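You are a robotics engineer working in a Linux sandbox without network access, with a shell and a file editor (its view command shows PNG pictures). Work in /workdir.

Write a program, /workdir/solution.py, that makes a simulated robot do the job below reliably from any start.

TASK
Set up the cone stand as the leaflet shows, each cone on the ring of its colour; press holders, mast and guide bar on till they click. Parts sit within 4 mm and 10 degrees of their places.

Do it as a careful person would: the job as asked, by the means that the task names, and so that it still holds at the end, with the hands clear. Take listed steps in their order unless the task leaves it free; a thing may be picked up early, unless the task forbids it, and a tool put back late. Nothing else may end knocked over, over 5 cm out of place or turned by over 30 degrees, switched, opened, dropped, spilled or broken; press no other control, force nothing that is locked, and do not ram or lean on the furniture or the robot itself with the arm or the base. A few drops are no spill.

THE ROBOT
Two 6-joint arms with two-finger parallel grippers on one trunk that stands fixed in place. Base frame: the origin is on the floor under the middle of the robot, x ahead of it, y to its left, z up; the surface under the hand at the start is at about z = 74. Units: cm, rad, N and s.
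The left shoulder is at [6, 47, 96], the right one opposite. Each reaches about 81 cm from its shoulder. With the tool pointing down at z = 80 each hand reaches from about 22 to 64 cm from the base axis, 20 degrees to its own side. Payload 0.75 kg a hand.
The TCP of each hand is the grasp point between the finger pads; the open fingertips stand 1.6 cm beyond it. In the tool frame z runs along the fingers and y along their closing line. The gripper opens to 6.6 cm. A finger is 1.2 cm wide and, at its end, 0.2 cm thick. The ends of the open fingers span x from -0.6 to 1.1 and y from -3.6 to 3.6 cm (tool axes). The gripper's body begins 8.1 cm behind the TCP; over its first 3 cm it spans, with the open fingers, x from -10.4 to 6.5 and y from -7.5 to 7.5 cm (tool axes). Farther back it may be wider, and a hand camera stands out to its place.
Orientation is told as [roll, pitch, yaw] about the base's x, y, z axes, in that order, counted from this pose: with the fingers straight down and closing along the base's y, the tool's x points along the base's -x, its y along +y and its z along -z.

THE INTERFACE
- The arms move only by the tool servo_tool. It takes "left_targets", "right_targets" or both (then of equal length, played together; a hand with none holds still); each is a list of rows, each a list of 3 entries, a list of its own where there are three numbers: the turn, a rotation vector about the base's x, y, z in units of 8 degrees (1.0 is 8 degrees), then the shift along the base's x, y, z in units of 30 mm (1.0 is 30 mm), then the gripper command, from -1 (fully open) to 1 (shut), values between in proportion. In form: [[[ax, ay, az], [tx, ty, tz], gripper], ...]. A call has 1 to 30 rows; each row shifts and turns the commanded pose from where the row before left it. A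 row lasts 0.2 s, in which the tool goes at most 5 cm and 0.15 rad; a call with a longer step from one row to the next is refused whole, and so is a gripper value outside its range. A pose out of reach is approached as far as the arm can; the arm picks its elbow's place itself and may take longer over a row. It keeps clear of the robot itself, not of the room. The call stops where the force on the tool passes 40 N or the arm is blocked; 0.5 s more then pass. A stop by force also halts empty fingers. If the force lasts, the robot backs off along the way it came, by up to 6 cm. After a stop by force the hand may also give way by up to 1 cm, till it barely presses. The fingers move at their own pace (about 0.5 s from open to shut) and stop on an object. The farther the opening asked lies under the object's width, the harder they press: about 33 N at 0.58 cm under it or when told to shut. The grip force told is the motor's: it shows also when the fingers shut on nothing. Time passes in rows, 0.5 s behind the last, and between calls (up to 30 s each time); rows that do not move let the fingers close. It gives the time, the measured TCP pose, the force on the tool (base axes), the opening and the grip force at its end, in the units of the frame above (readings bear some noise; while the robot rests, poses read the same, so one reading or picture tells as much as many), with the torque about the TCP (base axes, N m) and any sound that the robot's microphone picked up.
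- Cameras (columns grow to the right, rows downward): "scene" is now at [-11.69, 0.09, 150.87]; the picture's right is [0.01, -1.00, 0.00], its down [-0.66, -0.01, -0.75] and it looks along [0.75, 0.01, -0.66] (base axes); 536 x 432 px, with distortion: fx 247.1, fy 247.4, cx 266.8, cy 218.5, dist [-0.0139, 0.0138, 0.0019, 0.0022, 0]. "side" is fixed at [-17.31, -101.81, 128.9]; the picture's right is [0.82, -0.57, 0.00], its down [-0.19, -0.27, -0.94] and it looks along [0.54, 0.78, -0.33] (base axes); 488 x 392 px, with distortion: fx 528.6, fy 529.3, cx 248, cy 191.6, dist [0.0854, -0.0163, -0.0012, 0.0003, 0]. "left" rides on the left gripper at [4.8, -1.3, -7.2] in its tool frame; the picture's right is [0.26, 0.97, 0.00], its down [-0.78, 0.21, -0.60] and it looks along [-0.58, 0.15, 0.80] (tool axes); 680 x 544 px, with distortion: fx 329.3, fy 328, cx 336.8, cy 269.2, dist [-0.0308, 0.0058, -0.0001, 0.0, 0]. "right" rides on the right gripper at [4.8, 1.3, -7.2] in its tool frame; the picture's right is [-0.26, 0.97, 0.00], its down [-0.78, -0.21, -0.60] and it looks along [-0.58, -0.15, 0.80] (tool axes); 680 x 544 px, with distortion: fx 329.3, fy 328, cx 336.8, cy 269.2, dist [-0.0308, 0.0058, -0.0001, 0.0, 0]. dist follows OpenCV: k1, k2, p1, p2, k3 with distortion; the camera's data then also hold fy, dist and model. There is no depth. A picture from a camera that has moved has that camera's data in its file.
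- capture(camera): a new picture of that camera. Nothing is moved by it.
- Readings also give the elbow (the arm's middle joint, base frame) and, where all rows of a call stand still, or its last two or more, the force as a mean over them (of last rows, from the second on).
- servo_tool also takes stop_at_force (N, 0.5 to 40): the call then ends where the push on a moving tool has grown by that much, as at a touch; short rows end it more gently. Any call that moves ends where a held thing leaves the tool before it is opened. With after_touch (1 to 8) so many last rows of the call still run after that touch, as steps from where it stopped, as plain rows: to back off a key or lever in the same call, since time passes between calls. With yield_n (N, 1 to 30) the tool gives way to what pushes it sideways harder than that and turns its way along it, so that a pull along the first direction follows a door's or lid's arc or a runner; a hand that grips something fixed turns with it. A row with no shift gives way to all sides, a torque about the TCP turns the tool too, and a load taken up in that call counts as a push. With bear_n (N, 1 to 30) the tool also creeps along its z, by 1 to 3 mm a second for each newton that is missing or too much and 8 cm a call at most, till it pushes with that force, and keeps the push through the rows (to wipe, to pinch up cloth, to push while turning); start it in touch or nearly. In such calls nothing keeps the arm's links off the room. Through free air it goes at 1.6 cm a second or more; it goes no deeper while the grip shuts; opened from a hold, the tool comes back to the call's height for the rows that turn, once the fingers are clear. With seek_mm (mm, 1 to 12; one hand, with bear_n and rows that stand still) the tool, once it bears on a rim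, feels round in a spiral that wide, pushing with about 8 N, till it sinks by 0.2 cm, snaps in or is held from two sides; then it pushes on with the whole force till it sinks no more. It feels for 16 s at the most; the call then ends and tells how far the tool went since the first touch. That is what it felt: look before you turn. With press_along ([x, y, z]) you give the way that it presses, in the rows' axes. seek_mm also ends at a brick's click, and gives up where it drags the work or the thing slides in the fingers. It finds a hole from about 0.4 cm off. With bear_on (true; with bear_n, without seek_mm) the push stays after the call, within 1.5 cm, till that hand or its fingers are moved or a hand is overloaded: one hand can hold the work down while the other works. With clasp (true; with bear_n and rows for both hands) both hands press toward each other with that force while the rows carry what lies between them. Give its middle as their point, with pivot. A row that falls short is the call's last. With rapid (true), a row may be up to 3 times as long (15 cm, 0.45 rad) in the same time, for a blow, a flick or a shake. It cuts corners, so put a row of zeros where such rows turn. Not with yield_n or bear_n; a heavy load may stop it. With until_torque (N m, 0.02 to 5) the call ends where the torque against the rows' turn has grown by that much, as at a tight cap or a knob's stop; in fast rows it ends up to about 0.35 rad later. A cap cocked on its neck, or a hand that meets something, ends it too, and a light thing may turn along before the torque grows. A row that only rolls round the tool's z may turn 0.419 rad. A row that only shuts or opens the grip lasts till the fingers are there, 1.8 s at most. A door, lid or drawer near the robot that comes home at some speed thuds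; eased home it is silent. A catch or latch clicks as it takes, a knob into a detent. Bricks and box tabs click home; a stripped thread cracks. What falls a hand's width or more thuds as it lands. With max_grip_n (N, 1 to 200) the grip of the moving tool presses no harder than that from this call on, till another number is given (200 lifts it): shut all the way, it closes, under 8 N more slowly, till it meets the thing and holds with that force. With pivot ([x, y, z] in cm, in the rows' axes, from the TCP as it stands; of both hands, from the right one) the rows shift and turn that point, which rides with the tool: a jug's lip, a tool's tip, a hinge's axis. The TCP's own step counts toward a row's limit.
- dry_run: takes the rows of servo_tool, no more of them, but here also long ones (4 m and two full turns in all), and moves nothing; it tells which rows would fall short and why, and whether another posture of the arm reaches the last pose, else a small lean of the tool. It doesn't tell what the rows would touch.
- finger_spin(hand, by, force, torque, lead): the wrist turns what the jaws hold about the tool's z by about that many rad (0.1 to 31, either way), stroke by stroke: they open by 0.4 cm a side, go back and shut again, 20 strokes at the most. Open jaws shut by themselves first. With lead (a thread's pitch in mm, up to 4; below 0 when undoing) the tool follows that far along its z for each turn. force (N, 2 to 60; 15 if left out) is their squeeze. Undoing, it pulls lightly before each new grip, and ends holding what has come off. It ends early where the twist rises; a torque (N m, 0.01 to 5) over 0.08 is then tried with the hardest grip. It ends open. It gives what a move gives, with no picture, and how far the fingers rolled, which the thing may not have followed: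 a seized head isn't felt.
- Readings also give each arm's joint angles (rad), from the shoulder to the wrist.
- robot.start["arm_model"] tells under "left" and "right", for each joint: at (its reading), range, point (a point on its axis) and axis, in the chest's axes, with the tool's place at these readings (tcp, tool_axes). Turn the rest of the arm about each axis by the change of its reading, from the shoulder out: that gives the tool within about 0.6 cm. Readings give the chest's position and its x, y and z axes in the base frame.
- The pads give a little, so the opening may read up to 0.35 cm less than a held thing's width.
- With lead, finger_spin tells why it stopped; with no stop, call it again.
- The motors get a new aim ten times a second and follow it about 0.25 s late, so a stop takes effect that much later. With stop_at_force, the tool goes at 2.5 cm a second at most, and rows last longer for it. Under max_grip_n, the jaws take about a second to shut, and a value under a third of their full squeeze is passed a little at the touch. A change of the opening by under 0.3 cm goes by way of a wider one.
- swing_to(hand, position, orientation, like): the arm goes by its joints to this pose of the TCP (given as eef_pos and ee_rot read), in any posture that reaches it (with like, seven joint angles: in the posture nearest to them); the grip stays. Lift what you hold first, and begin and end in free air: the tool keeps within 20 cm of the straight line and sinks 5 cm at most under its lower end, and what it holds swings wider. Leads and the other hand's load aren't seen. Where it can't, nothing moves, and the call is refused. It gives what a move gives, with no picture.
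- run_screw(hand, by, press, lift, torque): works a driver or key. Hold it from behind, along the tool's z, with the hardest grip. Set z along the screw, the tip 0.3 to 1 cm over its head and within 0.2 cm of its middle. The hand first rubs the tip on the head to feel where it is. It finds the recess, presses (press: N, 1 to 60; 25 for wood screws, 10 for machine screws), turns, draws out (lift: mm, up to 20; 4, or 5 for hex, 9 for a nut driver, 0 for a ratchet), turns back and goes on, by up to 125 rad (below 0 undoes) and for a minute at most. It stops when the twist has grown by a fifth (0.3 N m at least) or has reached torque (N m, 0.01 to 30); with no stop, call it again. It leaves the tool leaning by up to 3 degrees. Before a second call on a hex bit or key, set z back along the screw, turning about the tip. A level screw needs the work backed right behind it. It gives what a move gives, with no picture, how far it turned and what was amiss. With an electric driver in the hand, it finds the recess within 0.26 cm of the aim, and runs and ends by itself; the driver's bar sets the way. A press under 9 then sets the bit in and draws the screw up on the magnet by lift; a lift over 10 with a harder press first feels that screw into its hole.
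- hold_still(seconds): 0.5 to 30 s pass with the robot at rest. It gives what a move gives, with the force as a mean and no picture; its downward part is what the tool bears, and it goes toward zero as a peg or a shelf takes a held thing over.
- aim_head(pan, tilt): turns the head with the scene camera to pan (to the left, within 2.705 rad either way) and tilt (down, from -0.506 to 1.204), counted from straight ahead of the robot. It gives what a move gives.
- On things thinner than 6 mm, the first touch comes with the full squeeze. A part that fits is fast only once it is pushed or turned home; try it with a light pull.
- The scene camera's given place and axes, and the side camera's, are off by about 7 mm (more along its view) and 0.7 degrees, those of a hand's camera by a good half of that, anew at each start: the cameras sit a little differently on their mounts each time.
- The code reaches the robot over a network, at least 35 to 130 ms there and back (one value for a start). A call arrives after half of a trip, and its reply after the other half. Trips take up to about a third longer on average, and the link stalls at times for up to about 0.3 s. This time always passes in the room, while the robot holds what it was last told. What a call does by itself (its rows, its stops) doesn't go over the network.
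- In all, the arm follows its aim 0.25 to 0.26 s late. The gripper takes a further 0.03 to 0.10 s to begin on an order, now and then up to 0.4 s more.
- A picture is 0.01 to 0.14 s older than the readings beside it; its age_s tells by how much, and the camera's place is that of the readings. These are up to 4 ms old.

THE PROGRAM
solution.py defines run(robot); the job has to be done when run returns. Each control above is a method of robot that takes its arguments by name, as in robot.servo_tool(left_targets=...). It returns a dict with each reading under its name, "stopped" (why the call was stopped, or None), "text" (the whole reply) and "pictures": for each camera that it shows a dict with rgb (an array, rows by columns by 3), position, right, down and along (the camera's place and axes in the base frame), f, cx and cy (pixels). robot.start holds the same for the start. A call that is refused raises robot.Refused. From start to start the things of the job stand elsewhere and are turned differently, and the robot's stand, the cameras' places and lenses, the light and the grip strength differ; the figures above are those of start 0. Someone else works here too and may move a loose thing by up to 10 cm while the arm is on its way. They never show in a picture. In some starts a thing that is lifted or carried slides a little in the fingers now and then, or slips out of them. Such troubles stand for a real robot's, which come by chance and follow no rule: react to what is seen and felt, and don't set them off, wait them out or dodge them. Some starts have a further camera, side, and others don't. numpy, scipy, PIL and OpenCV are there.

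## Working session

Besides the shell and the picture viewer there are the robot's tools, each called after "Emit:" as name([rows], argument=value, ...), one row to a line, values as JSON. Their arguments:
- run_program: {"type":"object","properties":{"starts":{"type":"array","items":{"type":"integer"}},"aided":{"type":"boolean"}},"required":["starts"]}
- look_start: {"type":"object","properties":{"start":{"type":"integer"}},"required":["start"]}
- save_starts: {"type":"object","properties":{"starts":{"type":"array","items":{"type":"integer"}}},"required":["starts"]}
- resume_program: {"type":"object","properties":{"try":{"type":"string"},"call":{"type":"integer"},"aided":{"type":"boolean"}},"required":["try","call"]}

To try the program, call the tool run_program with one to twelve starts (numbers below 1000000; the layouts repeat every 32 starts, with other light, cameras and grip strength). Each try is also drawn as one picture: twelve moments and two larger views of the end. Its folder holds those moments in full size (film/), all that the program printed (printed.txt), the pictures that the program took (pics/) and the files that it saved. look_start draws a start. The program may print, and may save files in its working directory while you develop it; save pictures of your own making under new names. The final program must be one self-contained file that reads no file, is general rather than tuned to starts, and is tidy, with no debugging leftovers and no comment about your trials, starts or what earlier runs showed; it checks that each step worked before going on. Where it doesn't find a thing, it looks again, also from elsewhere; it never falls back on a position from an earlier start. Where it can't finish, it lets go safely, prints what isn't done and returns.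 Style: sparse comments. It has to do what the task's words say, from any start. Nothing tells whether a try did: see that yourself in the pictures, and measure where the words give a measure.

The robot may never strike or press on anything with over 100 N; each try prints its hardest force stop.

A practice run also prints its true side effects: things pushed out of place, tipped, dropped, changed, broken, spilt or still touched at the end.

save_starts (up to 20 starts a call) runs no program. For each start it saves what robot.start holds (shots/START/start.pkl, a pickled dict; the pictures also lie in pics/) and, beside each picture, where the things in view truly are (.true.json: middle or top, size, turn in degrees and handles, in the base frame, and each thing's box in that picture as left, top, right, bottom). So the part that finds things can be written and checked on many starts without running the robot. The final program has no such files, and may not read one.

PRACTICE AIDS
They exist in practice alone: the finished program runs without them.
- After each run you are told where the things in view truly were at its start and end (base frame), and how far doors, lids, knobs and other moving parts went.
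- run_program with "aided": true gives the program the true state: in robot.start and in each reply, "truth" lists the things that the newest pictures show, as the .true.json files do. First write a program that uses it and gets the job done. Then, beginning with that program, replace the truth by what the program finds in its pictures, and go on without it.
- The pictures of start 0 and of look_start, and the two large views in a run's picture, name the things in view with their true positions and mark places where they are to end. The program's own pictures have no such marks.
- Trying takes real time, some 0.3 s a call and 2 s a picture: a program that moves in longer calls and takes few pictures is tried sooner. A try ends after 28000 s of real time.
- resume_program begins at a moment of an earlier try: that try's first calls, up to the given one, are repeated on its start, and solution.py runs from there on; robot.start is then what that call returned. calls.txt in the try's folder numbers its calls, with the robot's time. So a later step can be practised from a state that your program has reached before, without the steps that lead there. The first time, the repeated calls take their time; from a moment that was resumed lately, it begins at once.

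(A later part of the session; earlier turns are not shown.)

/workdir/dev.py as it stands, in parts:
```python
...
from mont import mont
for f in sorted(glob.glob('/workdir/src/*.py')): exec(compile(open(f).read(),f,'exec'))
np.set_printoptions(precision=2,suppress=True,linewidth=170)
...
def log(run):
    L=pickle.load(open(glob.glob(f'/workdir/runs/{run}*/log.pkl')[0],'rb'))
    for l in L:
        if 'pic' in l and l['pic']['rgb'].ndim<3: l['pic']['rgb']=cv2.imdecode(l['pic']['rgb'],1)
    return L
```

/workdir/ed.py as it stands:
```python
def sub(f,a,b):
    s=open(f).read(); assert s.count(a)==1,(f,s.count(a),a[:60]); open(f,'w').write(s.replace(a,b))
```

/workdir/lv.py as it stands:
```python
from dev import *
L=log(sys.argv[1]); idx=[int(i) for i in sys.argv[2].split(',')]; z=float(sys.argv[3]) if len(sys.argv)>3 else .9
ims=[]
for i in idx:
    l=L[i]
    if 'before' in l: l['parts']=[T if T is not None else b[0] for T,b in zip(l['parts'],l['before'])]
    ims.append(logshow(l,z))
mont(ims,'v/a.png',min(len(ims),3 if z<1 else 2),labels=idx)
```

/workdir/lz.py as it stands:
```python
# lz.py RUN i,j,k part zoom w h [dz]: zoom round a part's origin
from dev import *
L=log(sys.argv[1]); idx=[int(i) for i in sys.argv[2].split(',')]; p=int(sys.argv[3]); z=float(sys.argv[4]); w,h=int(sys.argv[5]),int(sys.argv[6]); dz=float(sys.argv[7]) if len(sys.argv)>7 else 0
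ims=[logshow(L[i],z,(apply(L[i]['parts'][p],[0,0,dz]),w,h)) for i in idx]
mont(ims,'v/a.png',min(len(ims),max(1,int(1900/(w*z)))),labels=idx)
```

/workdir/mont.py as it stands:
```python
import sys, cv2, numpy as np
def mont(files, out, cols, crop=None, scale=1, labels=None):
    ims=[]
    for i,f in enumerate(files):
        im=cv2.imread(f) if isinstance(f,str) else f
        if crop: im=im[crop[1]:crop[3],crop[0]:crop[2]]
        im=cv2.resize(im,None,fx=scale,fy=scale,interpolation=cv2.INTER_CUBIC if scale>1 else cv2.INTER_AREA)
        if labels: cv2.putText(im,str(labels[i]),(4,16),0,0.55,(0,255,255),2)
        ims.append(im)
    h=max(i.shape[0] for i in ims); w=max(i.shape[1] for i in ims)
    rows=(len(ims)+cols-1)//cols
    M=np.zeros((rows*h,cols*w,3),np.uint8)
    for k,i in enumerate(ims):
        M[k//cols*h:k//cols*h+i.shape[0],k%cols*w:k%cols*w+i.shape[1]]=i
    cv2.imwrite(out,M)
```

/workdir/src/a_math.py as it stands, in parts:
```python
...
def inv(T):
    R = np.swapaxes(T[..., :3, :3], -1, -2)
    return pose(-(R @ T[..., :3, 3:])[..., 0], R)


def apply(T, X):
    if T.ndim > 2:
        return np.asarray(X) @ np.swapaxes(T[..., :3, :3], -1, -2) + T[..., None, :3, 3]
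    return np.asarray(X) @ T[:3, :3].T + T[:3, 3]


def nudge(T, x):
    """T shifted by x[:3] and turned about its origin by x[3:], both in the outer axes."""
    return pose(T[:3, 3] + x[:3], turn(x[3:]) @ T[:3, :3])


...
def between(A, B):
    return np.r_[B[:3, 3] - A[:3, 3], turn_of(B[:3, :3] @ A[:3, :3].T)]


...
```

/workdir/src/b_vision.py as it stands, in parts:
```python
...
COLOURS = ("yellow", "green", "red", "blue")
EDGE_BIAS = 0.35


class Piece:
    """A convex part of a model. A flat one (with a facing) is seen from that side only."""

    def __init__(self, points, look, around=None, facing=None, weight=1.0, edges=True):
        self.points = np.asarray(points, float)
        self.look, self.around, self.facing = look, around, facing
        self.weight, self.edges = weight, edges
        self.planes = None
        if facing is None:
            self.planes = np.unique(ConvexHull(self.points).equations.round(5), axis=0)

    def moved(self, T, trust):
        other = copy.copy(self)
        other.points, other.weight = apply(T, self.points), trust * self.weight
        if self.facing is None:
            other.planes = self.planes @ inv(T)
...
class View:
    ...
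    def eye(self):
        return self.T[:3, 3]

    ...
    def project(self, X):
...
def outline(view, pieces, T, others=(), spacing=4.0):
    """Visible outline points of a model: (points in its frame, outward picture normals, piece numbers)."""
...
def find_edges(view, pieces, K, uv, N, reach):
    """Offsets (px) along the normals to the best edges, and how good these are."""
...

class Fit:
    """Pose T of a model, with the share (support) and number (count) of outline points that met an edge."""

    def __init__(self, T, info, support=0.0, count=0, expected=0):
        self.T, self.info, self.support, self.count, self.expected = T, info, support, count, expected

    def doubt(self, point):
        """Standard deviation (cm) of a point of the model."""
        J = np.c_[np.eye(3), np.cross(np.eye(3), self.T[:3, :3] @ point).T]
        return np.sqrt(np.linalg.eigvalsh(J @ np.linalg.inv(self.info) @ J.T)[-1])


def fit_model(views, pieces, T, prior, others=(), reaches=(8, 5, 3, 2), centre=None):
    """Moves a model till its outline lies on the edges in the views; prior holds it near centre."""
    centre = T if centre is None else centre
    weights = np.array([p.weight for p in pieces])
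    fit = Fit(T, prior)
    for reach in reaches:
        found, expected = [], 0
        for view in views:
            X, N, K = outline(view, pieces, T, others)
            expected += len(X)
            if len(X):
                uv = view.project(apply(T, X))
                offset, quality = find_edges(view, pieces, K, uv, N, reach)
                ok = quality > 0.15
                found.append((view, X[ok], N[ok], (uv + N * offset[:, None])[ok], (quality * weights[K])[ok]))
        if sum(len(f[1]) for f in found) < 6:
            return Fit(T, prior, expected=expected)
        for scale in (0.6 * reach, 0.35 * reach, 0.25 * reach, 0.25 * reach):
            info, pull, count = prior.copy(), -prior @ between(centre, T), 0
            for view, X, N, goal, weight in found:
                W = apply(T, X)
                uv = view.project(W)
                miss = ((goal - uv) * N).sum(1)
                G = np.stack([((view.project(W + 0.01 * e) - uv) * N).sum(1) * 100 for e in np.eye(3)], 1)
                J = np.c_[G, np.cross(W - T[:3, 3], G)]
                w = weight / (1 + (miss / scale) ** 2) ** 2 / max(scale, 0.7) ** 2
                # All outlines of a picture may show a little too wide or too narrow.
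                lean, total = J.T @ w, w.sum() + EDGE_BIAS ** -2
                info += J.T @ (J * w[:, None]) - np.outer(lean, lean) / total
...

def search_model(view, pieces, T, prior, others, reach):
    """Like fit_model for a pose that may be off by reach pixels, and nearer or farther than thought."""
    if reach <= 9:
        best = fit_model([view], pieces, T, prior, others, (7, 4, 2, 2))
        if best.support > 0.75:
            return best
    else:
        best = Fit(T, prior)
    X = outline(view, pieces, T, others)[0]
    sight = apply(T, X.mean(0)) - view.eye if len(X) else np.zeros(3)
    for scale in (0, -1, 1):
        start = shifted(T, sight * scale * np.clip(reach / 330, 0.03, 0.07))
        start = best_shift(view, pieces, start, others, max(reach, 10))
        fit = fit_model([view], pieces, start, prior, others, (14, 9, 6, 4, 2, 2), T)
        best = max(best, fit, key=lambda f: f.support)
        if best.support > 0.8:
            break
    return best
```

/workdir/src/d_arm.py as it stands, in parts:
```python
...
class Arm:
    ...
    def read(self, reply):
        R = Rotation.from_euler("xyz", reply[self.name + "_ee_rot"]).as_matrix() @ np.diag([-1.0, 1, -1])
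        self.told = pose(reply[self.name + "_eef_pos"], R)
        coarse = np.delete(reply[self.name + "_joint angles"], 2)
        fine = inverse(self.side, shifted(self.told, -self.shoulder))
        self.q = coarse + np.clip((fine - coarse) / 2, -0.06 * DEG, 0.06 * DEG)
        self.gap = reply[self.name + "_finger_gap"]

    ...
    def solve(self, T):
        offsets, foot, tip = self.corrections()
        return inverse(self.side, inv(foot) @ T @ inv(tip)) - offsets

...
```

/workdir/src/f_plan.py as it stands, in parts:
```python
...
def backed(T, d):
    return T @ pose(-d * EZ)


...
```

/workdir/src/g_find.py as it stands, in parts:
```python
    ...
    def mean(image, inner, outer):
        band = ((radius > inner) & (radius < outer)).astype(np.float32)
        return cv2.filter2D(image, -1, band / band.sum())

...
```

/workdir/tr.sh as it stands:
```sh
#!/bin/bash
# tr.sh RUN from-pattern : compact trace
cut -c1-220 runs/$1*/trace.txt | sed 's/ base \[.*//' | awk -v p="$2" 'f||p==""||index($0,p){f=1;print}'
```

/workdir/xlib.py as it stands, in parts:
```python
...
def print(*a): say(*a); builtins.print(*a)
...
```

```bash
cd /workdir && ./tr.sh 022_start4 | cut -c1-190 | head -64
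```

```text
[0 t0 r0] find_base 
  look 0 scene
  look 1 left base True 0.83 2.2  0.2s
      new gre true [54.5, 23.8, 80.6] tilt 0/1 err [0.89 0.75 0.11]
      new red true [46.4, -28.0, 80.6] tilt 0/0 err [ 0.53  0.64 -0.04]
      new mas true [42.5, -4.4, 76.6] tilt 90/93 err [ 0.79  0.79 -0.3 ]
  look 2 left base True 0.29 0.6 mas+0.89 0.3s
  look 3 right base True 0.38 2.6 red+0.99 mas+0.80 0.3s
      new hol true [40.3, 22.8, 77.4] tilt 0/1 err [ 0.55 -0.03  0.03]
      new hol true [61.0, -35.3, 77.4] tilt 0/0 err [0.62 0.16 0.14]
      new hol true [47.2, 32.3, 76.1] tilt 0/1 err [0.55 0.09 0.05]
  look 4 right base True 0.37 0.6 mas+0.90 0.2s
[13 t35 r38] search 
  look 5 scene
  look 6 right base True 0.25 0.7 mas+0.83 0.3s
      new yel true [33.2, -17.9, 80.6] tilt 0/0 err [ 0.28  0.22 -0.1 ]
  look 7 right base None 0.0 0.0 yel+0.86 red+0.86 0.2s
      new hol true [36.9, -38.2, 76.1] tilt 0/0 err [ 0.11  0.12 -0.04]
  look 8 right base True 0.14 0.2 yel+0.94 red-0.59 mas+0.57 0.6s
  look 9 right base True 0.02 0.1 hol+0.91 yel+0.96 red+0.77 0.6s
  look 10 left base True 0.11 0.2 hol+0.94 yel+0.63 gre+0.91 0.5s
      new gui true [31.2, 18.2, 74.9] tilt 0/1 err [ 0.34  0.21 -0.05]
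  look 11 left base None 0.0 0.0 hol+1.00 gre+0.83 0.2s
      new blu true [72.3, 22.5, 76.4] tilt 96/95 err [ 0.5   0.09 -0.08]
    choose_grip the mast: 2.67 right pinch [-0.13  0.48 14.  ] z [ 0.21 -0.79 -0.57] toolz [ 0.15  0.59 -0.8 ]
[30 t86 r95] take right the mast
  look 12 right base True 0.11 0.1 mas+0.80 0.3s
        mas true [42.5, -4.4, 76.6] tilt 90/91 err [ 0.29  0.11 -0.13]
    slide right: F [0.1, 2.6, 19.0] gap 3.4
    slide right: F [4.8, 9.7, 26.5] gap 3.4
    >> heard None stopped stopped in row 5 (right hand): the arm was blocked (hand on something outside); the commanded pose is now the measured one
Trouble: the hand didn't get to the mast
    choose_grip the mast: 2.73 right pinch [-0.13  0.48 14.  ] z [ 0.21 -0.79 -0.57] toolz [ 0.14  0.59 -0.79]
[37 t102 r115] take right the mast
    >> heard thud, thud stopped None
  look 13 right base True 0.07 0.1 mas+0.98 0.3s
        mas true [42.5, -4.4, 76.6] tilt 90/90 err [ 0.27  0.27 -0.04]
    slide right: F [1.1, -0.1, -2.6] gap 3.4
    slide right: F [0.0, 0.7, -2.3] gap 3.4
    slide right: F [1.4, 1.0, 0.0] gap 0.88
  look 14 right base True 0.06 0.1 mas+0.93 gui+0.65 0.4s
        mas true [42.8, -4.4, 82.0] tilt 91/90 err [ 0.21  0.25 -0.06]
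[46 t122 r137] insert right the mast
  look 15 right base True 0.1 0.1 gre+0.82 blu+0.48 mas+0.73 0.4s
        mas true [53.4, -4.7, 93.8] tilt 5/5 err [ 0.34  0.14 -0.11]
  look 16 left base True 0.12 0.2 hol+1.00 mas+0.94 0.3s
        mas true [53.5, -4.7, 93.9] tilt 5/5 err [ 0.31  0.17 -0.03]
  look 17 left base True 0.04 0.2 hol+0.96 blu+0.64 mas+0.70 1.0s
        mas true [53.5, -4.7, 93.9] tilt 5/5 err [0.21 0.16 0.09]
    slide right: F [-2.0, -0.3, -1.5] gap 0.88 off [ 0.11 -0.3   2.83] true [53.0, -4.6, 93.1] tilt 1/1 err [0.31 0.1  0.03]
  look 18 left base True 0.02 0.0 hol+0.96 blu+0.67 mas+0.66 1.3s
        mas true [53.0, -4.6, 93.1] tilt 1/1 err [0.28 0.1  0.06]
    lower right the mast: F [1.4, 1.0, -0.8] gap 0.88 off [ 0.   -0.06  1.46] true [53.2, -4.4, 91.7] tilt 1/1 err [0.23 0.17 0.06]
  look 19 left base True 0.0 0.0 hol+0.93 blu+0.65 mas+0.61 1.4s
        mas true [53.2, -4.4, 91.7] tilt 1/1 err [0.22 0.16 0.03]
    slide right: F [-1.6, 0.5, -2.1] gap 0.88 off [ 0.1  -0.04  0.34] true [53.1, -4.5, 90.6] tilt 1/0 err [0.2  0.1  0.03]
    >> heard snap stopped None
    push 4: F [-3.3, -1.1, 6.7] moved [-0.12  0.01 -0.35]
    press right the mast: F [-3.3, -1.1, 6.7] gap 0.88 off [-0.01 -0.1  -0.02] true [53.0, -4.5, 90.3] tilt 0/0 err [ 0.18  0.1  -0.02]
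    slide right: F [5.4, 3.0, -0.7] gap 2.95
    choose_grip the guide bar: 0.14 left pinch [  0.   -10.2    1.25] z [ 0.    0.77 -0.64] toolz [-0.03 -0.77 -0.64]
[64 t169 r194] take left the guide bar
  look 20 left base None 0.0 0.0 hol+0.97 hol+0.67 gre+0.78 gui+0.57 0.7s
        gui true [31.2, 18.2, 74.9] tilt 0/2 err [ 0.41  0.12 -0.31]
```

```bash
cd /workdir && ls runs/022_start4 runs/022_start4/film; sed -n 28,42p runs/022_start4/calls.txt | cut -c1-200; python3 lv.py 022_start4 6,12,13 0.9 2>&1 | tail -3
```

```text
runs/022_start4:
calls.txt
film
film.png
log.pkl
moves.pkl
pics
printed.txt
solution.py
states.pkl
trace.txt

runs/022_start4/film:
00_0s.png
01_21s.png
02_35s.png
03_52s.png
04_69s.png
05_91s.png
06_102s.png
07_122s.png
08_147s.png
09_180s.png
10_210s.png
11_242s.png
28 79.5 s servo_tool
29 79.6 s capture
30 85.5 s servo_tool
31 91.1 s servo_tool
32 91.2 s capture
33 93.8 s servo_tool
34 96.6 s servo_tool
35 98.3 s servo_tool
36 99.8 s servo_tool
37 101.9 s hold_still
38 109.1 s servo_tool
39 112.1 s servo_tool
40 112.2 s capture
41 114.9 s servo_tool
42 116.9 s servo_tool
```

View /workdir/runs/022_start4/film.png

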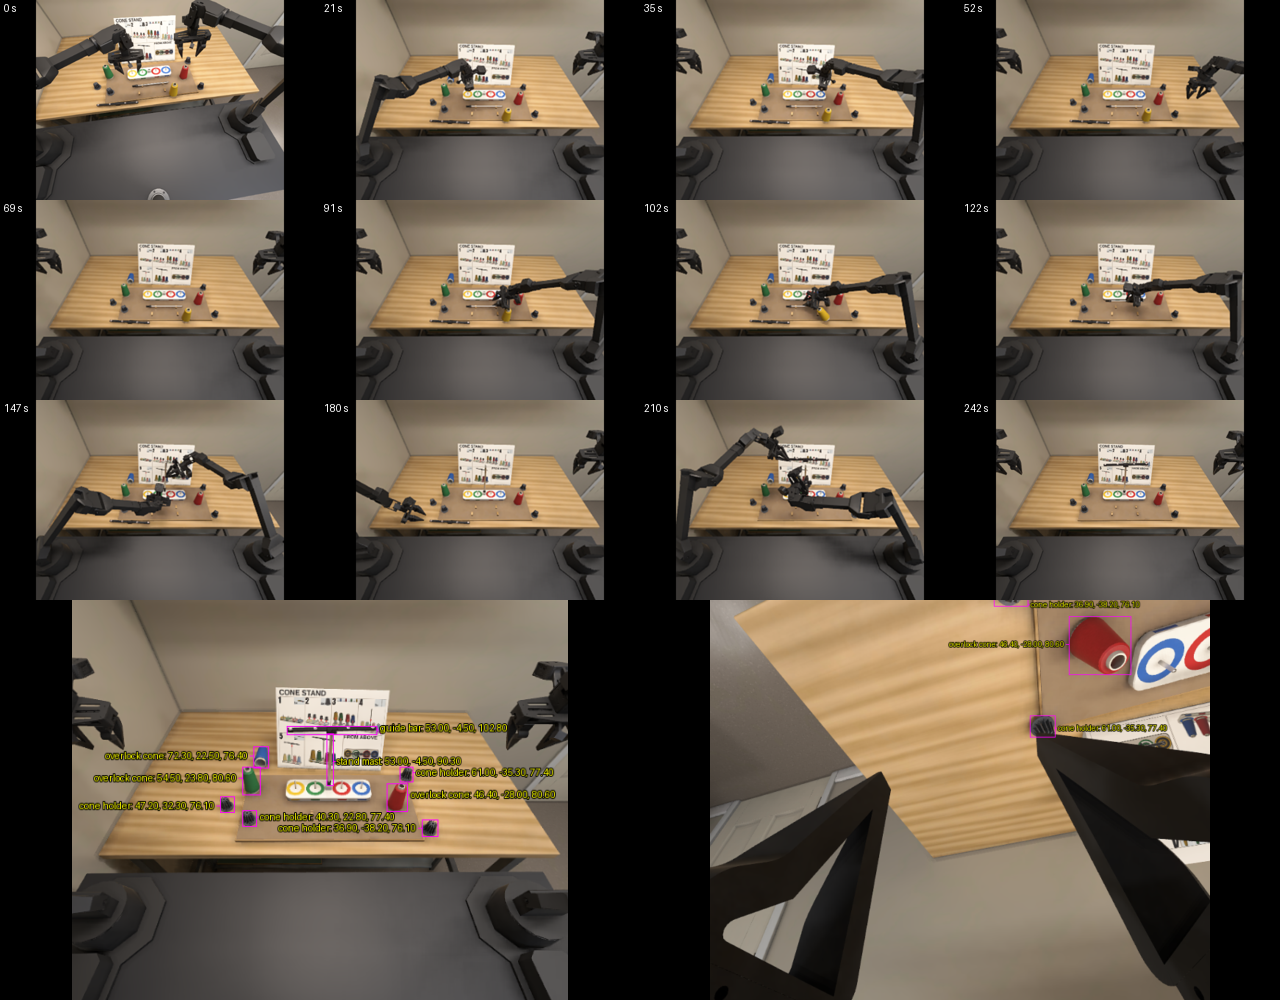

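```bash
cd /workdir && cat > g1.py <<'EOF'
from dev import *
L=log('022_start4'); M=pickle.load(open('runs/022_start4/moves.pkl','rb'))
l=L[12]; print([None if T is None else T[:3,3] for T in l['parts']])
T0=l['tool']; print(T0)
cone=l['parts'][4]
for d in (0,2,4,5.8,7):
    T=backed(T0,-d); print(d,'cone top in tool',apply(inv(T),apply(cone,[0,0,10.6])),'cone mid',apply(inv(T),apply(cone,[0,0,5])), 'true', apply(inv(T),np.array([33.2,-17.9,85.9])+[.3,.2,0]))
print([ (t['name'],t['centre']) for t in l['truth']])
print([ (t['name'],t['centre']) for t in L[13]['truth']])
ims=[cv2.resize(cv2.imread(f'runs/022_start4/film/{n}.png')[170:330,240:400],None,fx=5,fy=5,interpolation=cv2.INTER_CUBIC) for n in ('04_69s','05_91s','06_102s')]
print(cv2.imread('runs/022_start4/film/05_91s.png').shape)
mont([(255*(i/255.)**.6).astype(np.uint8) for i in ims],'v/a.png',3)
EOF
python3 g1.py 2>&1 | tail -20 | cut -c1-400
```

```text
[array([40.54, 23.  , 75.39]), array([ 61.18, -35.18,  75.44]), array([47.67, 32.46, 74.06]), array([ 37.03, -37.97,  74.05]), array([ 33.39, -17.74,  75.32]), array([54.88, 23.96, 75.38]), array([ 46.6 , -27.87,  75.27]), array([67.52, 22.38, 76.79]), array([42.77,  8.31, 76.76]), array([31.56, 18.41, 74.  ])]
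[[ -0.09   0.99   0.15  41.51]
 [  0.81  -0.01   0.58 -10.44]
 [  0.57   0.17  -0.8   82.53]
 [  0.     0.     0.     1.  ]]
0 cone top in tool [-3.29 -7.28 -8.15] cone mid [-6.48 -8.28 -3.66] true [-3.25 -7.24 -8.08]
2 cone top in tool [ -3.29  -7.28 -10.15] cone mid [-6.48 -8.28 -5.66] true [ -3.25  -7.24 -10.08]
4 cone top in tool [ -3.29  -7.28 -12.15] cone mid [-6.48 -8.28 -7.66] true [ -3.25  -7.24 -12.08]
5.8 cone top in tool [ -3.29  -7.28 -13.95] cone mid [-6.48 -8.28 -9.46] true [ -3.25  -7.24 -13.88]
7 cone top in tool [ -3.29  -7.28 -15.15] cone mid [ -6.48  -8.28 -10.66] true [ -3.25  -7.24 -15.08]
[('overlock cone', [33.2, -17.9, 80.6]), ('overlock cone', [54.5, 23.8, 80.6]), ('overlock cone', [46.4, -28.0, 80.6]), ('overlock cone', [72.3, 22.5, 76.4]), ('cone holder', [47.2, 32.3, 76.1]), ('cone holder', [40.3, 22.8, 77.4]), ('cone holder', [61.0, -35.3, 77.4]), ('cone holder', [36.9, -38.2, 76.1]), ('stand mast', [42.5, -4.4, 76.6]), ('guide bar', [31.2, 18.2, 74.9]), ('cone stand board',
[('overlock cone', [29.2, -17.3, 2.4]), ('overlock cone', [54.5, 23.8, 80.6]), ('overlock cone', [46.4, -28.0, 80.6]), ('overlock cone', [72.3, 22.5, 76.4]), ('cone holder', [47.2, 32.3, 76.1]), ('cone holder', [40.3, 22.8, 77.4]), ('cone holder', [61.0, -35.3, 77.4]), ('cone holder', [36.9, -38.2, 76.1]), ('stand mast', [42.5, -4.4, 76.6]), ('guide bar', [31.2, 18.2, 74.9]), ('cone stand board', 
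(400, 640, 3)
```

```bash
cd /workdir && ./tr.sh 022_start15 'choose_grip the guide' | cut -c1-175 | head -75
```

```text
    choose_grip the guide bar: -1.09 left pinch [0.   0.   0.45] z [0. 0. 1.] toolz [ 0.04 -0.06 -1.  ]
[51 t124 r144] take left the guide bar
  look 16 left base True 0.06 0.1 hol-0.35 yel+0.56 gui+0.84 0.6s
        gui true [31.4, -1.4, 74.9] tilt 4/176 err [0.48 0.36 0.75]
    slide left: F [0.7, -1.2, -1.5] gap 3.62
    slide left: F [-0.9, 1.9, 0.8] gap 3.62
    slide left: F [0.5, -0.5, -2.1] gap 1.47
  look 17 left base True 0.01 0.0 yel+0.91 gui+0.80 0.4s
        gui true [31.4, -1.3, 79.1] tilt 3/176 err [0.4  0.35 0.67]
[58 t138 r160] hand_over left the guide bar
  look 18 left base True 0.09 0.2 gui+0.70 0.9s
        gui true [32.5, 2.1, 91.2] tilt 42/139 err [0.44 0.94 0.49]
[60 t142 r166] take right the guide bar
  look 19 right base None 0.0 0.0 gre+0.92 gui+0.69 0.6s
        gui true [32.5, 2.1, 91.2] tilt 42/137 err [0.55 0.96 0.54]
    slide right: F [-0.1, 0.7, -0.6] gap 3.58
    slide right: F [-0.2, 0.7, -0.5] gap 3.58
    slide left: F [0.3, 0.7, 0.0] gap 3.57
  look 20 right base None 0.0 0.0 gre+0.93 gui+0.76 0.4s
        gui true [32.5, 2.2, 91.2] tilt 42/134 err [0.5  0.77 0.54]
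[68 t159 r187] insert right the guide bar
  look 21 right base None 0.0 0.0 gui+0.76 0.2s
        gui true [52.8, 0.5, 106.6] tilt 175/1 err [ 0.51  0.49 -0.58]
  look 22 left base True 0.08 0.1 yel+0.77 gui+0.79 0.5s
        gui true [52.8, 0.5, 106.7] tilt 175/3 err [ 0.36  0.61 -0.65]
        seated mas True [0.89] true [53.0, 0.5, 90.3] tilt 0/0 err [ 0.36  0.57 -0.08]
  look 23 left base None 0.0 0.0 gui+0.72 0.6s
        gui true [52.8, 0.5, 106.8] tilt 175/6 err [ 0.33  0.56 -0.76]
        seated mas True [0.94] true [53.0, 0.5, 90.3] tilt 0/0 err [ 0.35  0.61 -0.09]
    slide right: F [-1.7, -0.8, -1.3] gap 1.21 off [0.06 0.05 1.92] true [53.2, 0.5, 105.4] tilt 178/0 err [ 0.18  0.67 -0.73]
  look 24 left base None 0.0 0.0 gui+0.62 0.9s
        gui true [53.2, 0.5, 105.4] tilt 178/0 err [ 0.16  0.67 -0.67]
        seated mas True [0.93] true [53.0, 0.5, 90.3] tilt 0/0 err [ 0.38  0.61 -0.09]
    lower right the guide bar: F [-4.3, -1.8, -2.2] gap 1.21 off [-0.05 -0.01  0.43] true [53.2, 0.5, 103.8] tilt 176/2 err [ 0.12  0.62 -0.62]
  look 25 left base None 0.0 0.0 gui+0.69 0.7s
        gui true [53.2, 0.5, 103.8] tilt 176/2 err [ 0.12  0.58 -0.59]
        seated mas True [0.94] true [53.0, 0.5, 90.3] tilt 0/0 err [ 0.41  0.6  -0.09]
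    slide right: F [3.8, 2.0, 0.5] gap 1.21 off [0.1  0.07 0.52] true [53.3, 0.6, 103.9] tilt 178/0 err [ 0.18  0.59 -0.63]
    push 4: F [1.6, 0.2, 5.7] moved [-0.11 -0.09 -0.6 ]
    push 8: F [-1.0, 0.0, 2.6] moved [-0.06 -0.11 -1.45]
    push 13: F [0.7, 0.9, 3.9] moved [ 0.01 -0.34 -1.33]
    push 19: F [0.6, 0.0, 4.6] moved [ 0.11 -0.7  -1.89]
    push 26: F [-1.7, -1.0, 2.3] moved [ 0.01 -0.55 -2.12]
    press right the guide bar: F [-1.7, -1.0, 2.3] gap 1.21
Trouble: the guide bar didn't click
  look 26 right base True 0.01 0.0 gui-0.23 0.8s
        gui true [53.3, -3.2, 106.6] tilt 135/9 err [-0.15  2.46 -6.02]
[90 t205 r254] insert right the guide bar
  look 27 right base None 0.0 0.0 gui-0.23 0.8s
        gui true [53.5, -2.4, 111.2] tilt 126/0 err [ 0.07  3.4  -5.55]
  look 28 left base None 0.0 0.0 gui-0.34 0.6s
        gui true [53.5, -2.4, 111.3] tilt 126/0 err [ 0.07  3.38 -5.64]
        seated mas True [0.96] true [53.0, 0.5, 90.3] tilt 0/0 err [ 0.39  0.63 -0.07]
  look 29 left base None 0.0 0.0 gui-0.30 0.6s
        gui true [53.5, -2.4, 111.4] tilt 126/0 err [ 0.06  3.38 -5.72]
        seated mas True [0.92] true [53.0, 0.5, 90.3] tilt 0/0 err [ 0.39  0.66 -0.08]
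    slide right: F [3.9, 1.3, -0.1] gap 1.21 off [0.   0.06 2.07] true [53.3, -2.2, 110.5] tilt 126/0 err [ 0.05  3.41 -5.68]
  look 30 left base None 0.0 0.0 gui-0.27 0.6s
        gui true [53.3, -2.2, 110.5] tilt 126/0 err [ 0.05  3.41 -5.68]
        seated mas True [0.95] true [53.0, 0.5, 90.3] tilt 0/0 err [ 0.39  0.6  -0.09]
    lower right the guide bar: F [-0.8, -0.3, -1.1] gap 1.21 off [ 0.01  0.05 -0.04] true [53.6, -2.2, 108.5] tilt 127/2 err [-0.22  3.37 -5.79]
  look 31 left base None 0.0 0.0 gui-0.22 0.6s
        gui true [53.6, -2.2, 108.5] tilt 127/2 err [-0.22  3.37 -5.79]
        seated mas True [0.96] true [53.0, 0.5, 90.3] tilt 0/0 err [ 0.41  0.61 -0.1 ]
    slide right: F [0.0, 0.1, -1.7] gap 1.21 off [ 0.02 -0.04  0.16] true [53.4, -2.4, 108.5] tilt 126/0 err [-0.03  3.48 -5.59]
    push 4: F [0.1, -0.9, 0.9] moved [-0.14 -0.22 -1.19]
    push 8: F [-3.2, -1.7, 0.1] moved [ 0.06 -0.22 -1.4 ]
    push 13: F [1.8, -0.6, 1.2] moved [ 0.04 -0.26 -1.33]
    push 19: F [-2.0, -0.6, 0.0] moved [-0.02 -0.4  -1.9 ]
    push 26: F [-3.3, -2.1, 1.3] moved [ 0.04 -0.41 -1.38]
    press right the guide bar: F [-3.3, -2.1, 1.3] gap 1.21
Trouble: the guide bar didn't click
  look 32 right base True 0.01 0.0 gui-0.20 0.8s
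        gui true [53.5, -3.1, 106.4] tilt 135/9 err [-0.23  2.54 -6.04]
[111 t243 r309] insert right the guide bar
```

```bash
cd /workdir
python3 lz.py 022_start14 11,12,13,14 8 2.2 430 330 6 2>&1 | tail -3
```

```text
(no output)
```

View /workdir/v/a.png

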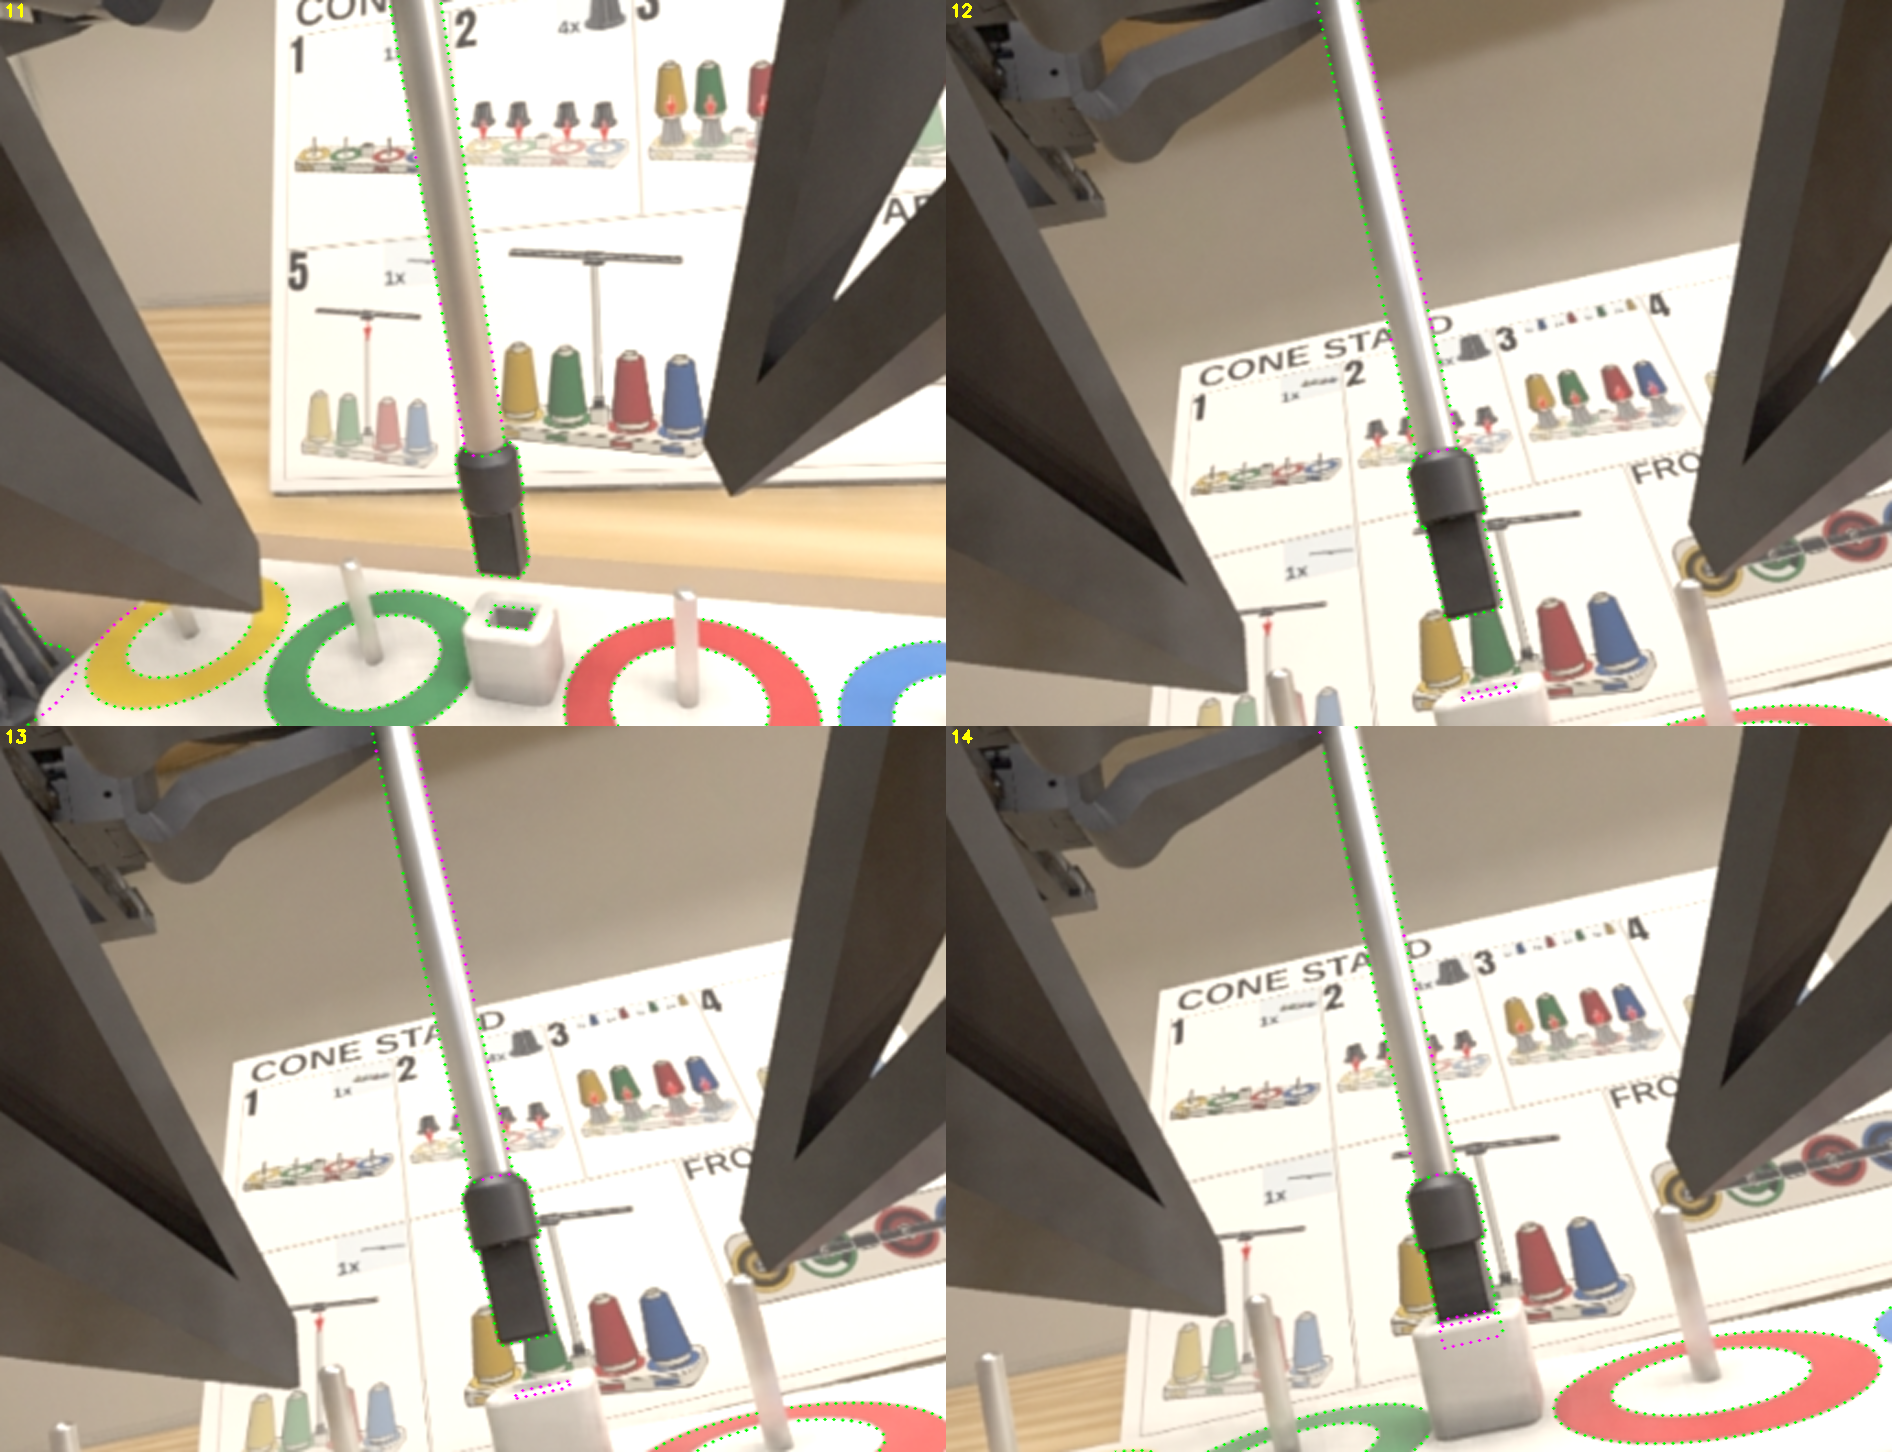

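```bash
cd /workdir && ./tr.sh 022_start4 'choose_grip the guide' | grep -v '^    slide' | cut -c1-150 | head -30; ./tr.sh 022_start29 'choose_grip the mast' | grep -E 'choose|lower|push|take|hand_over|insert|gui true' | cut -c1-150 | head -40; cat rep.py
```

```text
    choose_grip the guide bar: 0.14 left pinch [  0.   -10.2    1.25] z [ 0.    0.77 -0.64] toolz [-0.03 -0.77 -0.64]
[64 t169 r194] take left the guide bar
  look 20 left base None 0.0 0.0 hol+0.97 hol+0.67 gre+0.78 gui+0.57 0.7s
        gui true [31.2, 18.2, 74.9] tilt 0/2 err [ 0.41  0.12 -0.31]
  look 21 left base None 0.0 0.0 hol+0.86 gui+0.79 0.4s
        gui true [31.2, 18.1, 79.3] tilt 0/2 err [ 0.49  0.06 -0.15]
[72 t189 r214] insert left the guide bar
  look 22 left base None 0.0 0.0 yel-0.00 gui+0.57 0.4s
        gui true [52.8, -4.1, 106.5] tilt 1/1 err [ 0.24 -0.05  0.21]
        seated mas True [0.95] true [53.0, -4.5, 90.3] tilt 0/0 err [0.36 0.14 0.01]
  look 23 right base True 0.04 0.1 hol+0.89 gui+0.88 0.3s
        gui true [52.8, -4.1, 106.4] tilt 2/2 err [ 0.27 -0.01  0.09]
        seated mas True [0.92] true [53.0, -4.5, 90.3] tilt 0/0 err [ 0.52  0.19 -0.  ]
  look 24 right base None 0.0 0.0 gre+0.89 gui+0.91 0.2s
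        gui true [52.8, -4.2, 106.3] tilt 2/1 err [0.31 0.11 0.07]
        seated mas True [0.94] true [53.0, -4.5, 90.3] tilt 0/0 err [0.51 0.12 0.03]
  look 25 right base None 0.0 0.0 gre+0.92 gui+0.90 0.2s
        gui true [53.2, -4.4, 104.0] tilt 3/0 err [0.36 0.05 0.07]
        seated mas True [0.96] true [53.0, -4.5, 90.3] tilt 0/0 err [0.52 0.11 0.01]
    >> heard snap stopped None
    push 4: F [1.8, -2.9, 2.7] moved [-0.12  0.07 -0.61]
    lower left the guide bar: F [1.8, -2.9, 2.7] gap 1.2 off [-0.22  0.12 -0.33] true [53.0, -4.5, 102.8] tilt 2/2 err [ 0.24  0.16 -0.38]
[92 t232 r270] finish 
Not fitted: a holder, a holder, a holder, a holder, the yellow cone, the green cone, the red cone, the blue cone
sim 242 real 277 cpu 29 looks 26 fmax 30
    choose_grip the mast: 4.01 right pinch [ 0.   0.  16.5] z [-0.   -0.91 -0.42] toolz [ 0.01  0.4  -0.92]
[24 t70 r72] take right the mast
[31 t85 r90] insert right the mast
    push 4: F [-2.2, -1.7, 6.8] moved [ 0.04 -0.01 -0.04]
    push 8: F [2.6, 0.8, 12.4] moved [0.11 0.03 0.02]
    lower right the mast: F [2.6, 0.8, 12.4] gap 0.9 off [0.06 0.13 2.16] true [53.1, 5.6, 92.4] tilt 2/1 err [0.28 0.52 0.06]
    lower right the mast: F [-1.3, -2.2, -0.8] gap 0.9 off [-0.01 -0.06  1.55] true [53.2, 5.6, 91.8] tilt 1/1 err [0.09 0.55 0.04]
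    push 4: F [-2.1, -1.4, 8.8] moved [-0.05 -0.01 -0.15]
    choose_grip the guide bar: 1.43 right pinch [0.   0.   0.45] z [0.   0.34 0.94] toolz [-0.01  0.36 -0.93]
[62 t157 r182] take right the guide bar
        gui true [28.9, 8.2, 74.8] tilt 180/180 err [0.05 0.52 0.16]
        gui true [29.1, 8.3, 79.2] tilt 180/179 err [0.02 0.5  0.1 ]
[69 t170 r195] hand_over right the guide bar
        gui true [33.8, 5.1, 90.8] tilt 127/126 err [ 0.05  0.36 -0.01]
[72 t179 r208] take left the guide bar
        gui true [33.7, 5.1, 90.8] tilt 127/126 err [ 0.12  0.44 -0.08]
        gui true [33.9, 5.0, 90.8] tilt 127/125 err [0.04 0.19 0.07]
[80 t196 r229] insert left the guide bar
        gui true [53.1, 5.8, 106.1] tilt 2/0 err [-0.13  0.36 -0.25]
        gui true [53.1, 5.8, 106.2] tilt 2/2 err [0.05 0.48 0.  ]
        gui true [53.1, 5.8, 106.2] tilt 2/3 err [ 0.2   0.52 -0.01]
        gui true [52.8, 5.5, 104.7] tilt 3/1 err [ 0.25  0.51 -0.1 ]
    push 4: F [-7.1, 3.3, 1.4] moved [-0.02  0.05 -0.67]
    lower left the guide bar: F [-7.1, 3.3, 1.4] gap 1.22 off [ 0.08  0.05 -0.07] true [53.1, 5.5, 102.9] tilt 4/2 err [ 0.16  0.54 -0.22]
        gui true [53.1, 5.5, 102.9] tilt 4/1 err [ 0.18  0.52 -0.06]
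    push 4: F [1.4, 0.3, 8.8] moved [ 0.04  0.02 -0.29]
# replays logged looks
from fake import *
def rig_at(L,i,n=0,prev=True):
    l=L[i]; j=Job(Fake(n)); s=L[i-1] if prev else l
    j.errors.x=s['x'].copy(); j.errors.cov=s['cov'].copy(); j.room.board=l['board']; j.room.leaflet=l['leaflet']; j.base_touched=True
    for a,(q,gap,T,m) in zip(j.arms,l['arms']): a.q=q; a.gap=gap; a.mount=m
    arm=getattr(j,l['cam']); 
    if prev and np.abs(arm.q-s['arms'][arm.side>0][0]).max()>.12: j.errors.moved_far(arm)
    for p,T in zip(j.parts,l['parts']):
        if T is None: continue
        loc=inv(l['B'])@T; p.put(T); p.blur(.2,2)
        if p.kind.round and abs(loc[0,3])<.3 and abs(loc[2,3])<.5 and min(abs(loc[1,3]-y) for y in PIN_Y.values())<.3 and loc[2,2]>.9999: p.bearer=j.errors; p.local=loc; p.fitted=True
    v=logview(l); v.T=arm.tool()@arm.mount
    return j,arm,v
```

```bash
cd /workdir && grep -n 'expected\|\.doubt(' src/*.py | cut -c1-140; cat > p2.py <<'EOF'
from ed import sub
V='src/b_vision.py'
sub(V,'''    """A convex part of a model. A flat one (with a facing) is seen from that side only."""

    def __init__(self, points, look, around=None, facing=None, weight=1.0, edges=True):
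        self.points = np.asarray(points, float)
        self.look, self.around, self.facing = look, around, facing
        self.weight, self.edges = weight, edges
''','''    """A convex part of a model. A flat one (with a facing) is seen from that side only."""

    def __init__(self, points, look, around=None, facing=None, weight=1.0, edges=True):
        self.points = np.asarray(points, float)
        self.look, self.around, self.facing = look, around, facing
        self.weight, self.edges = weight, edges
''')
sub(V,'EDGE_BIAS = 0.35\n','EDGE_BIAS, MIRROR_BIAS = 0.35, 1.5\n')
s=open(V).read(); a=s.index('class Fit:'); b=s.index('def search_model')
s=s[:a]+'''class Fit:
    """Pose T of a model, with the share (support) and number (count) of outline points that met an edge."""

    def __init__(self, T, info, support=0.0, count=0):
        self.T, self.info, self.support, self.count = T, info, support, count


def fit_model(views, pieces, T, prior, others=(), reaches=(8, 5, 3, 2), centre=None):
    """Moves a model till its outline lies on the edges in the views; prior holds it near centre."""
    view, = views
    centre = T if centre is None else centre
    weights, mirrors = np.array([p.weight for p in pieces]), np.array([p.look == "mirror" for p in pieces])
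    for reach in reaches:
        X, N, K = outline(view, pieces, T, others)
        if len(X) < 6:
            return Fit(T, prior)
        uv = view.project(apply(T, X))
        offset, quality = find_edges(view, pieces, K, uv, N, reach)
        goal, weight = uv + N * offset[:, None], quality * (quality > 0.15) * weights[K]
        if np.count_nonzero(weight) < 6:
            return Fit(T, prior)
        # A picture's outlines may all show too wide or too narrow, and highlights do the same to each mirroring piece.
        groups, member = np.unique(np.where(mirrors[K], K, -1), return_inverse=True)
        member, bias = np.eye(len(groups))[member], np.where(groups < 0, EDGE_BIAS, MIRROR_BIAS)
        for scale in np.array([0.6, 0.35, 0.25, 0.25]) * reach:
            W = apply(T, X)
            uv = view.project(W)
            miss = ((goal - uv) * N).sum(1)
            G = np.stack([((view.project(W + 0.01 * e) - uv) * N).sum(1) * 100 for e in np.eye(3)], 1)
            J, scale = np.c_[G, np.cross(W - T[:3, 3], G)], scale + mirrors[K]
            w = weight / (1 + (miss / scale) ** 2) ** 2 / np.maximum(scale, 0.7) ** 2
            lean, total = (J.T * w) @ member, w @ member + bias ** -2
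            info = prior + (J.T * w) @ J - lean / total @ lean.T
            pull = -prior @ between(centre, T) + J.T @ (w * miss) - lean / total @ (w * miss @ member)
            T = nudge(T, np.linalg.solve(info, pull))
    met = (weight > 0) & (np.abs(miss) < 1.2 + mirrors[K])
    shares = [met[kind].mean() for kind in (mirrors[K], ~mirrors[K]) if kind.sum() >= min(20, len(K) / 2)]
    return Fit(T, info, np.mean(shares), int(met.sum()))


'''+s[b:]
s=s.replace('''def fit_model(views, pieces''','''def fit_model(view, pieces''').replace('''on the edges in the views; prior holds it near centre."""
    view, = views
''','''on the edges in the view; prior holds it near centre."""
''')
open(V,'w').write(s)
import glob
for f in glob.glob('src/*.py'):
    s=open(f).read().replace('fit_model([view],','fit_model(view,').replace('fit_model([view.regained','XXX'); open(f,'w').write(s)
EOF
python3 p2.py; grep -n 'fit_model(' src/*.py | cut -c1-150; grep -n 'np.array(\[p.weight' src/*.py | head
```

```text
src/b_vision.py:226:    """Searches the picture round the expected outline; gives T moved across the line of sight."""
src/b_vision.py:254:    def __init__(self, T, info, support=0.0, count=0, expected=0):
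src/b_vision.py:255:        self.T, self.info, self.support, self.count, self.expected = T, info, support, count, expected
src/b_vision.py:269:        found, expected = [], 0
src/b_vision.py:272:            expected += len(X)
src/b_vision.py:279:            return Fit(T, prior, expected=expected)
src/b_vision.py:295:        fit = Fit(T, info, count / max(expected, 1), count, expected)
src/h_job.py:117:        """Takes a hand's picture and learns from it; its found tells which parts were about where expected."""
src/i_job.py:193:            raise Trouble(f"{part.name} wasn't where the other hand expected it")
src/b_vision.py:258:def fit_model(view, pieces, T, prior, others=(), reaches=(8, 5, 3, 2), centre=None):
src/b_vision.py:293:        best = fit_model(view, pieces, T, prior, others, (7, 4, 2, 2))
src/b_vision.py:303:        fit = fit_model(view, pieces, start, prior, others, (14, 9, 6, 4, 2, 2), T)
src/c_models.py:132:        fit = fit_model(view, edges, T, prior, reaches=(16, 10, 6, 3, 2, 2), centre=np.eye(4))
src/g_find.py:56:    fit = fit_model(view, BOARD, T, spread((2, 2, 0.05), (0.1, 0.1, 3)), [(BASE_BODY, base)], (12, 8, 5, 3, 2))
src/g_find.py:69:    return fit_model(view, LEAFLET, T[best], spread((2, 2, 0.1), (0.3, 1, 5)), (), (6, 4, 2)).T
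src/g_find.py:148:            fit = fit_model(view, part.pieces, T, np.linalg.inv(cov), others, (np.clip(scale, 4, 14), 5, 3, 2, 2))
src/h_job.py:76:            fit = fit_model(view, model, start, spread(2, 4), others, steps, B)
src/h_job.py:214:        B = fit_model(view, BASE, B, spread((1, 1, 0.05), (0.1, 0.1, 3)), (), (3, 2, 2)).T
src/b_vision.py:261:    weights, mirrors = np.array([p.weight for p in pieces]), np.array([p.look == "mirror" for p in pieces])
```

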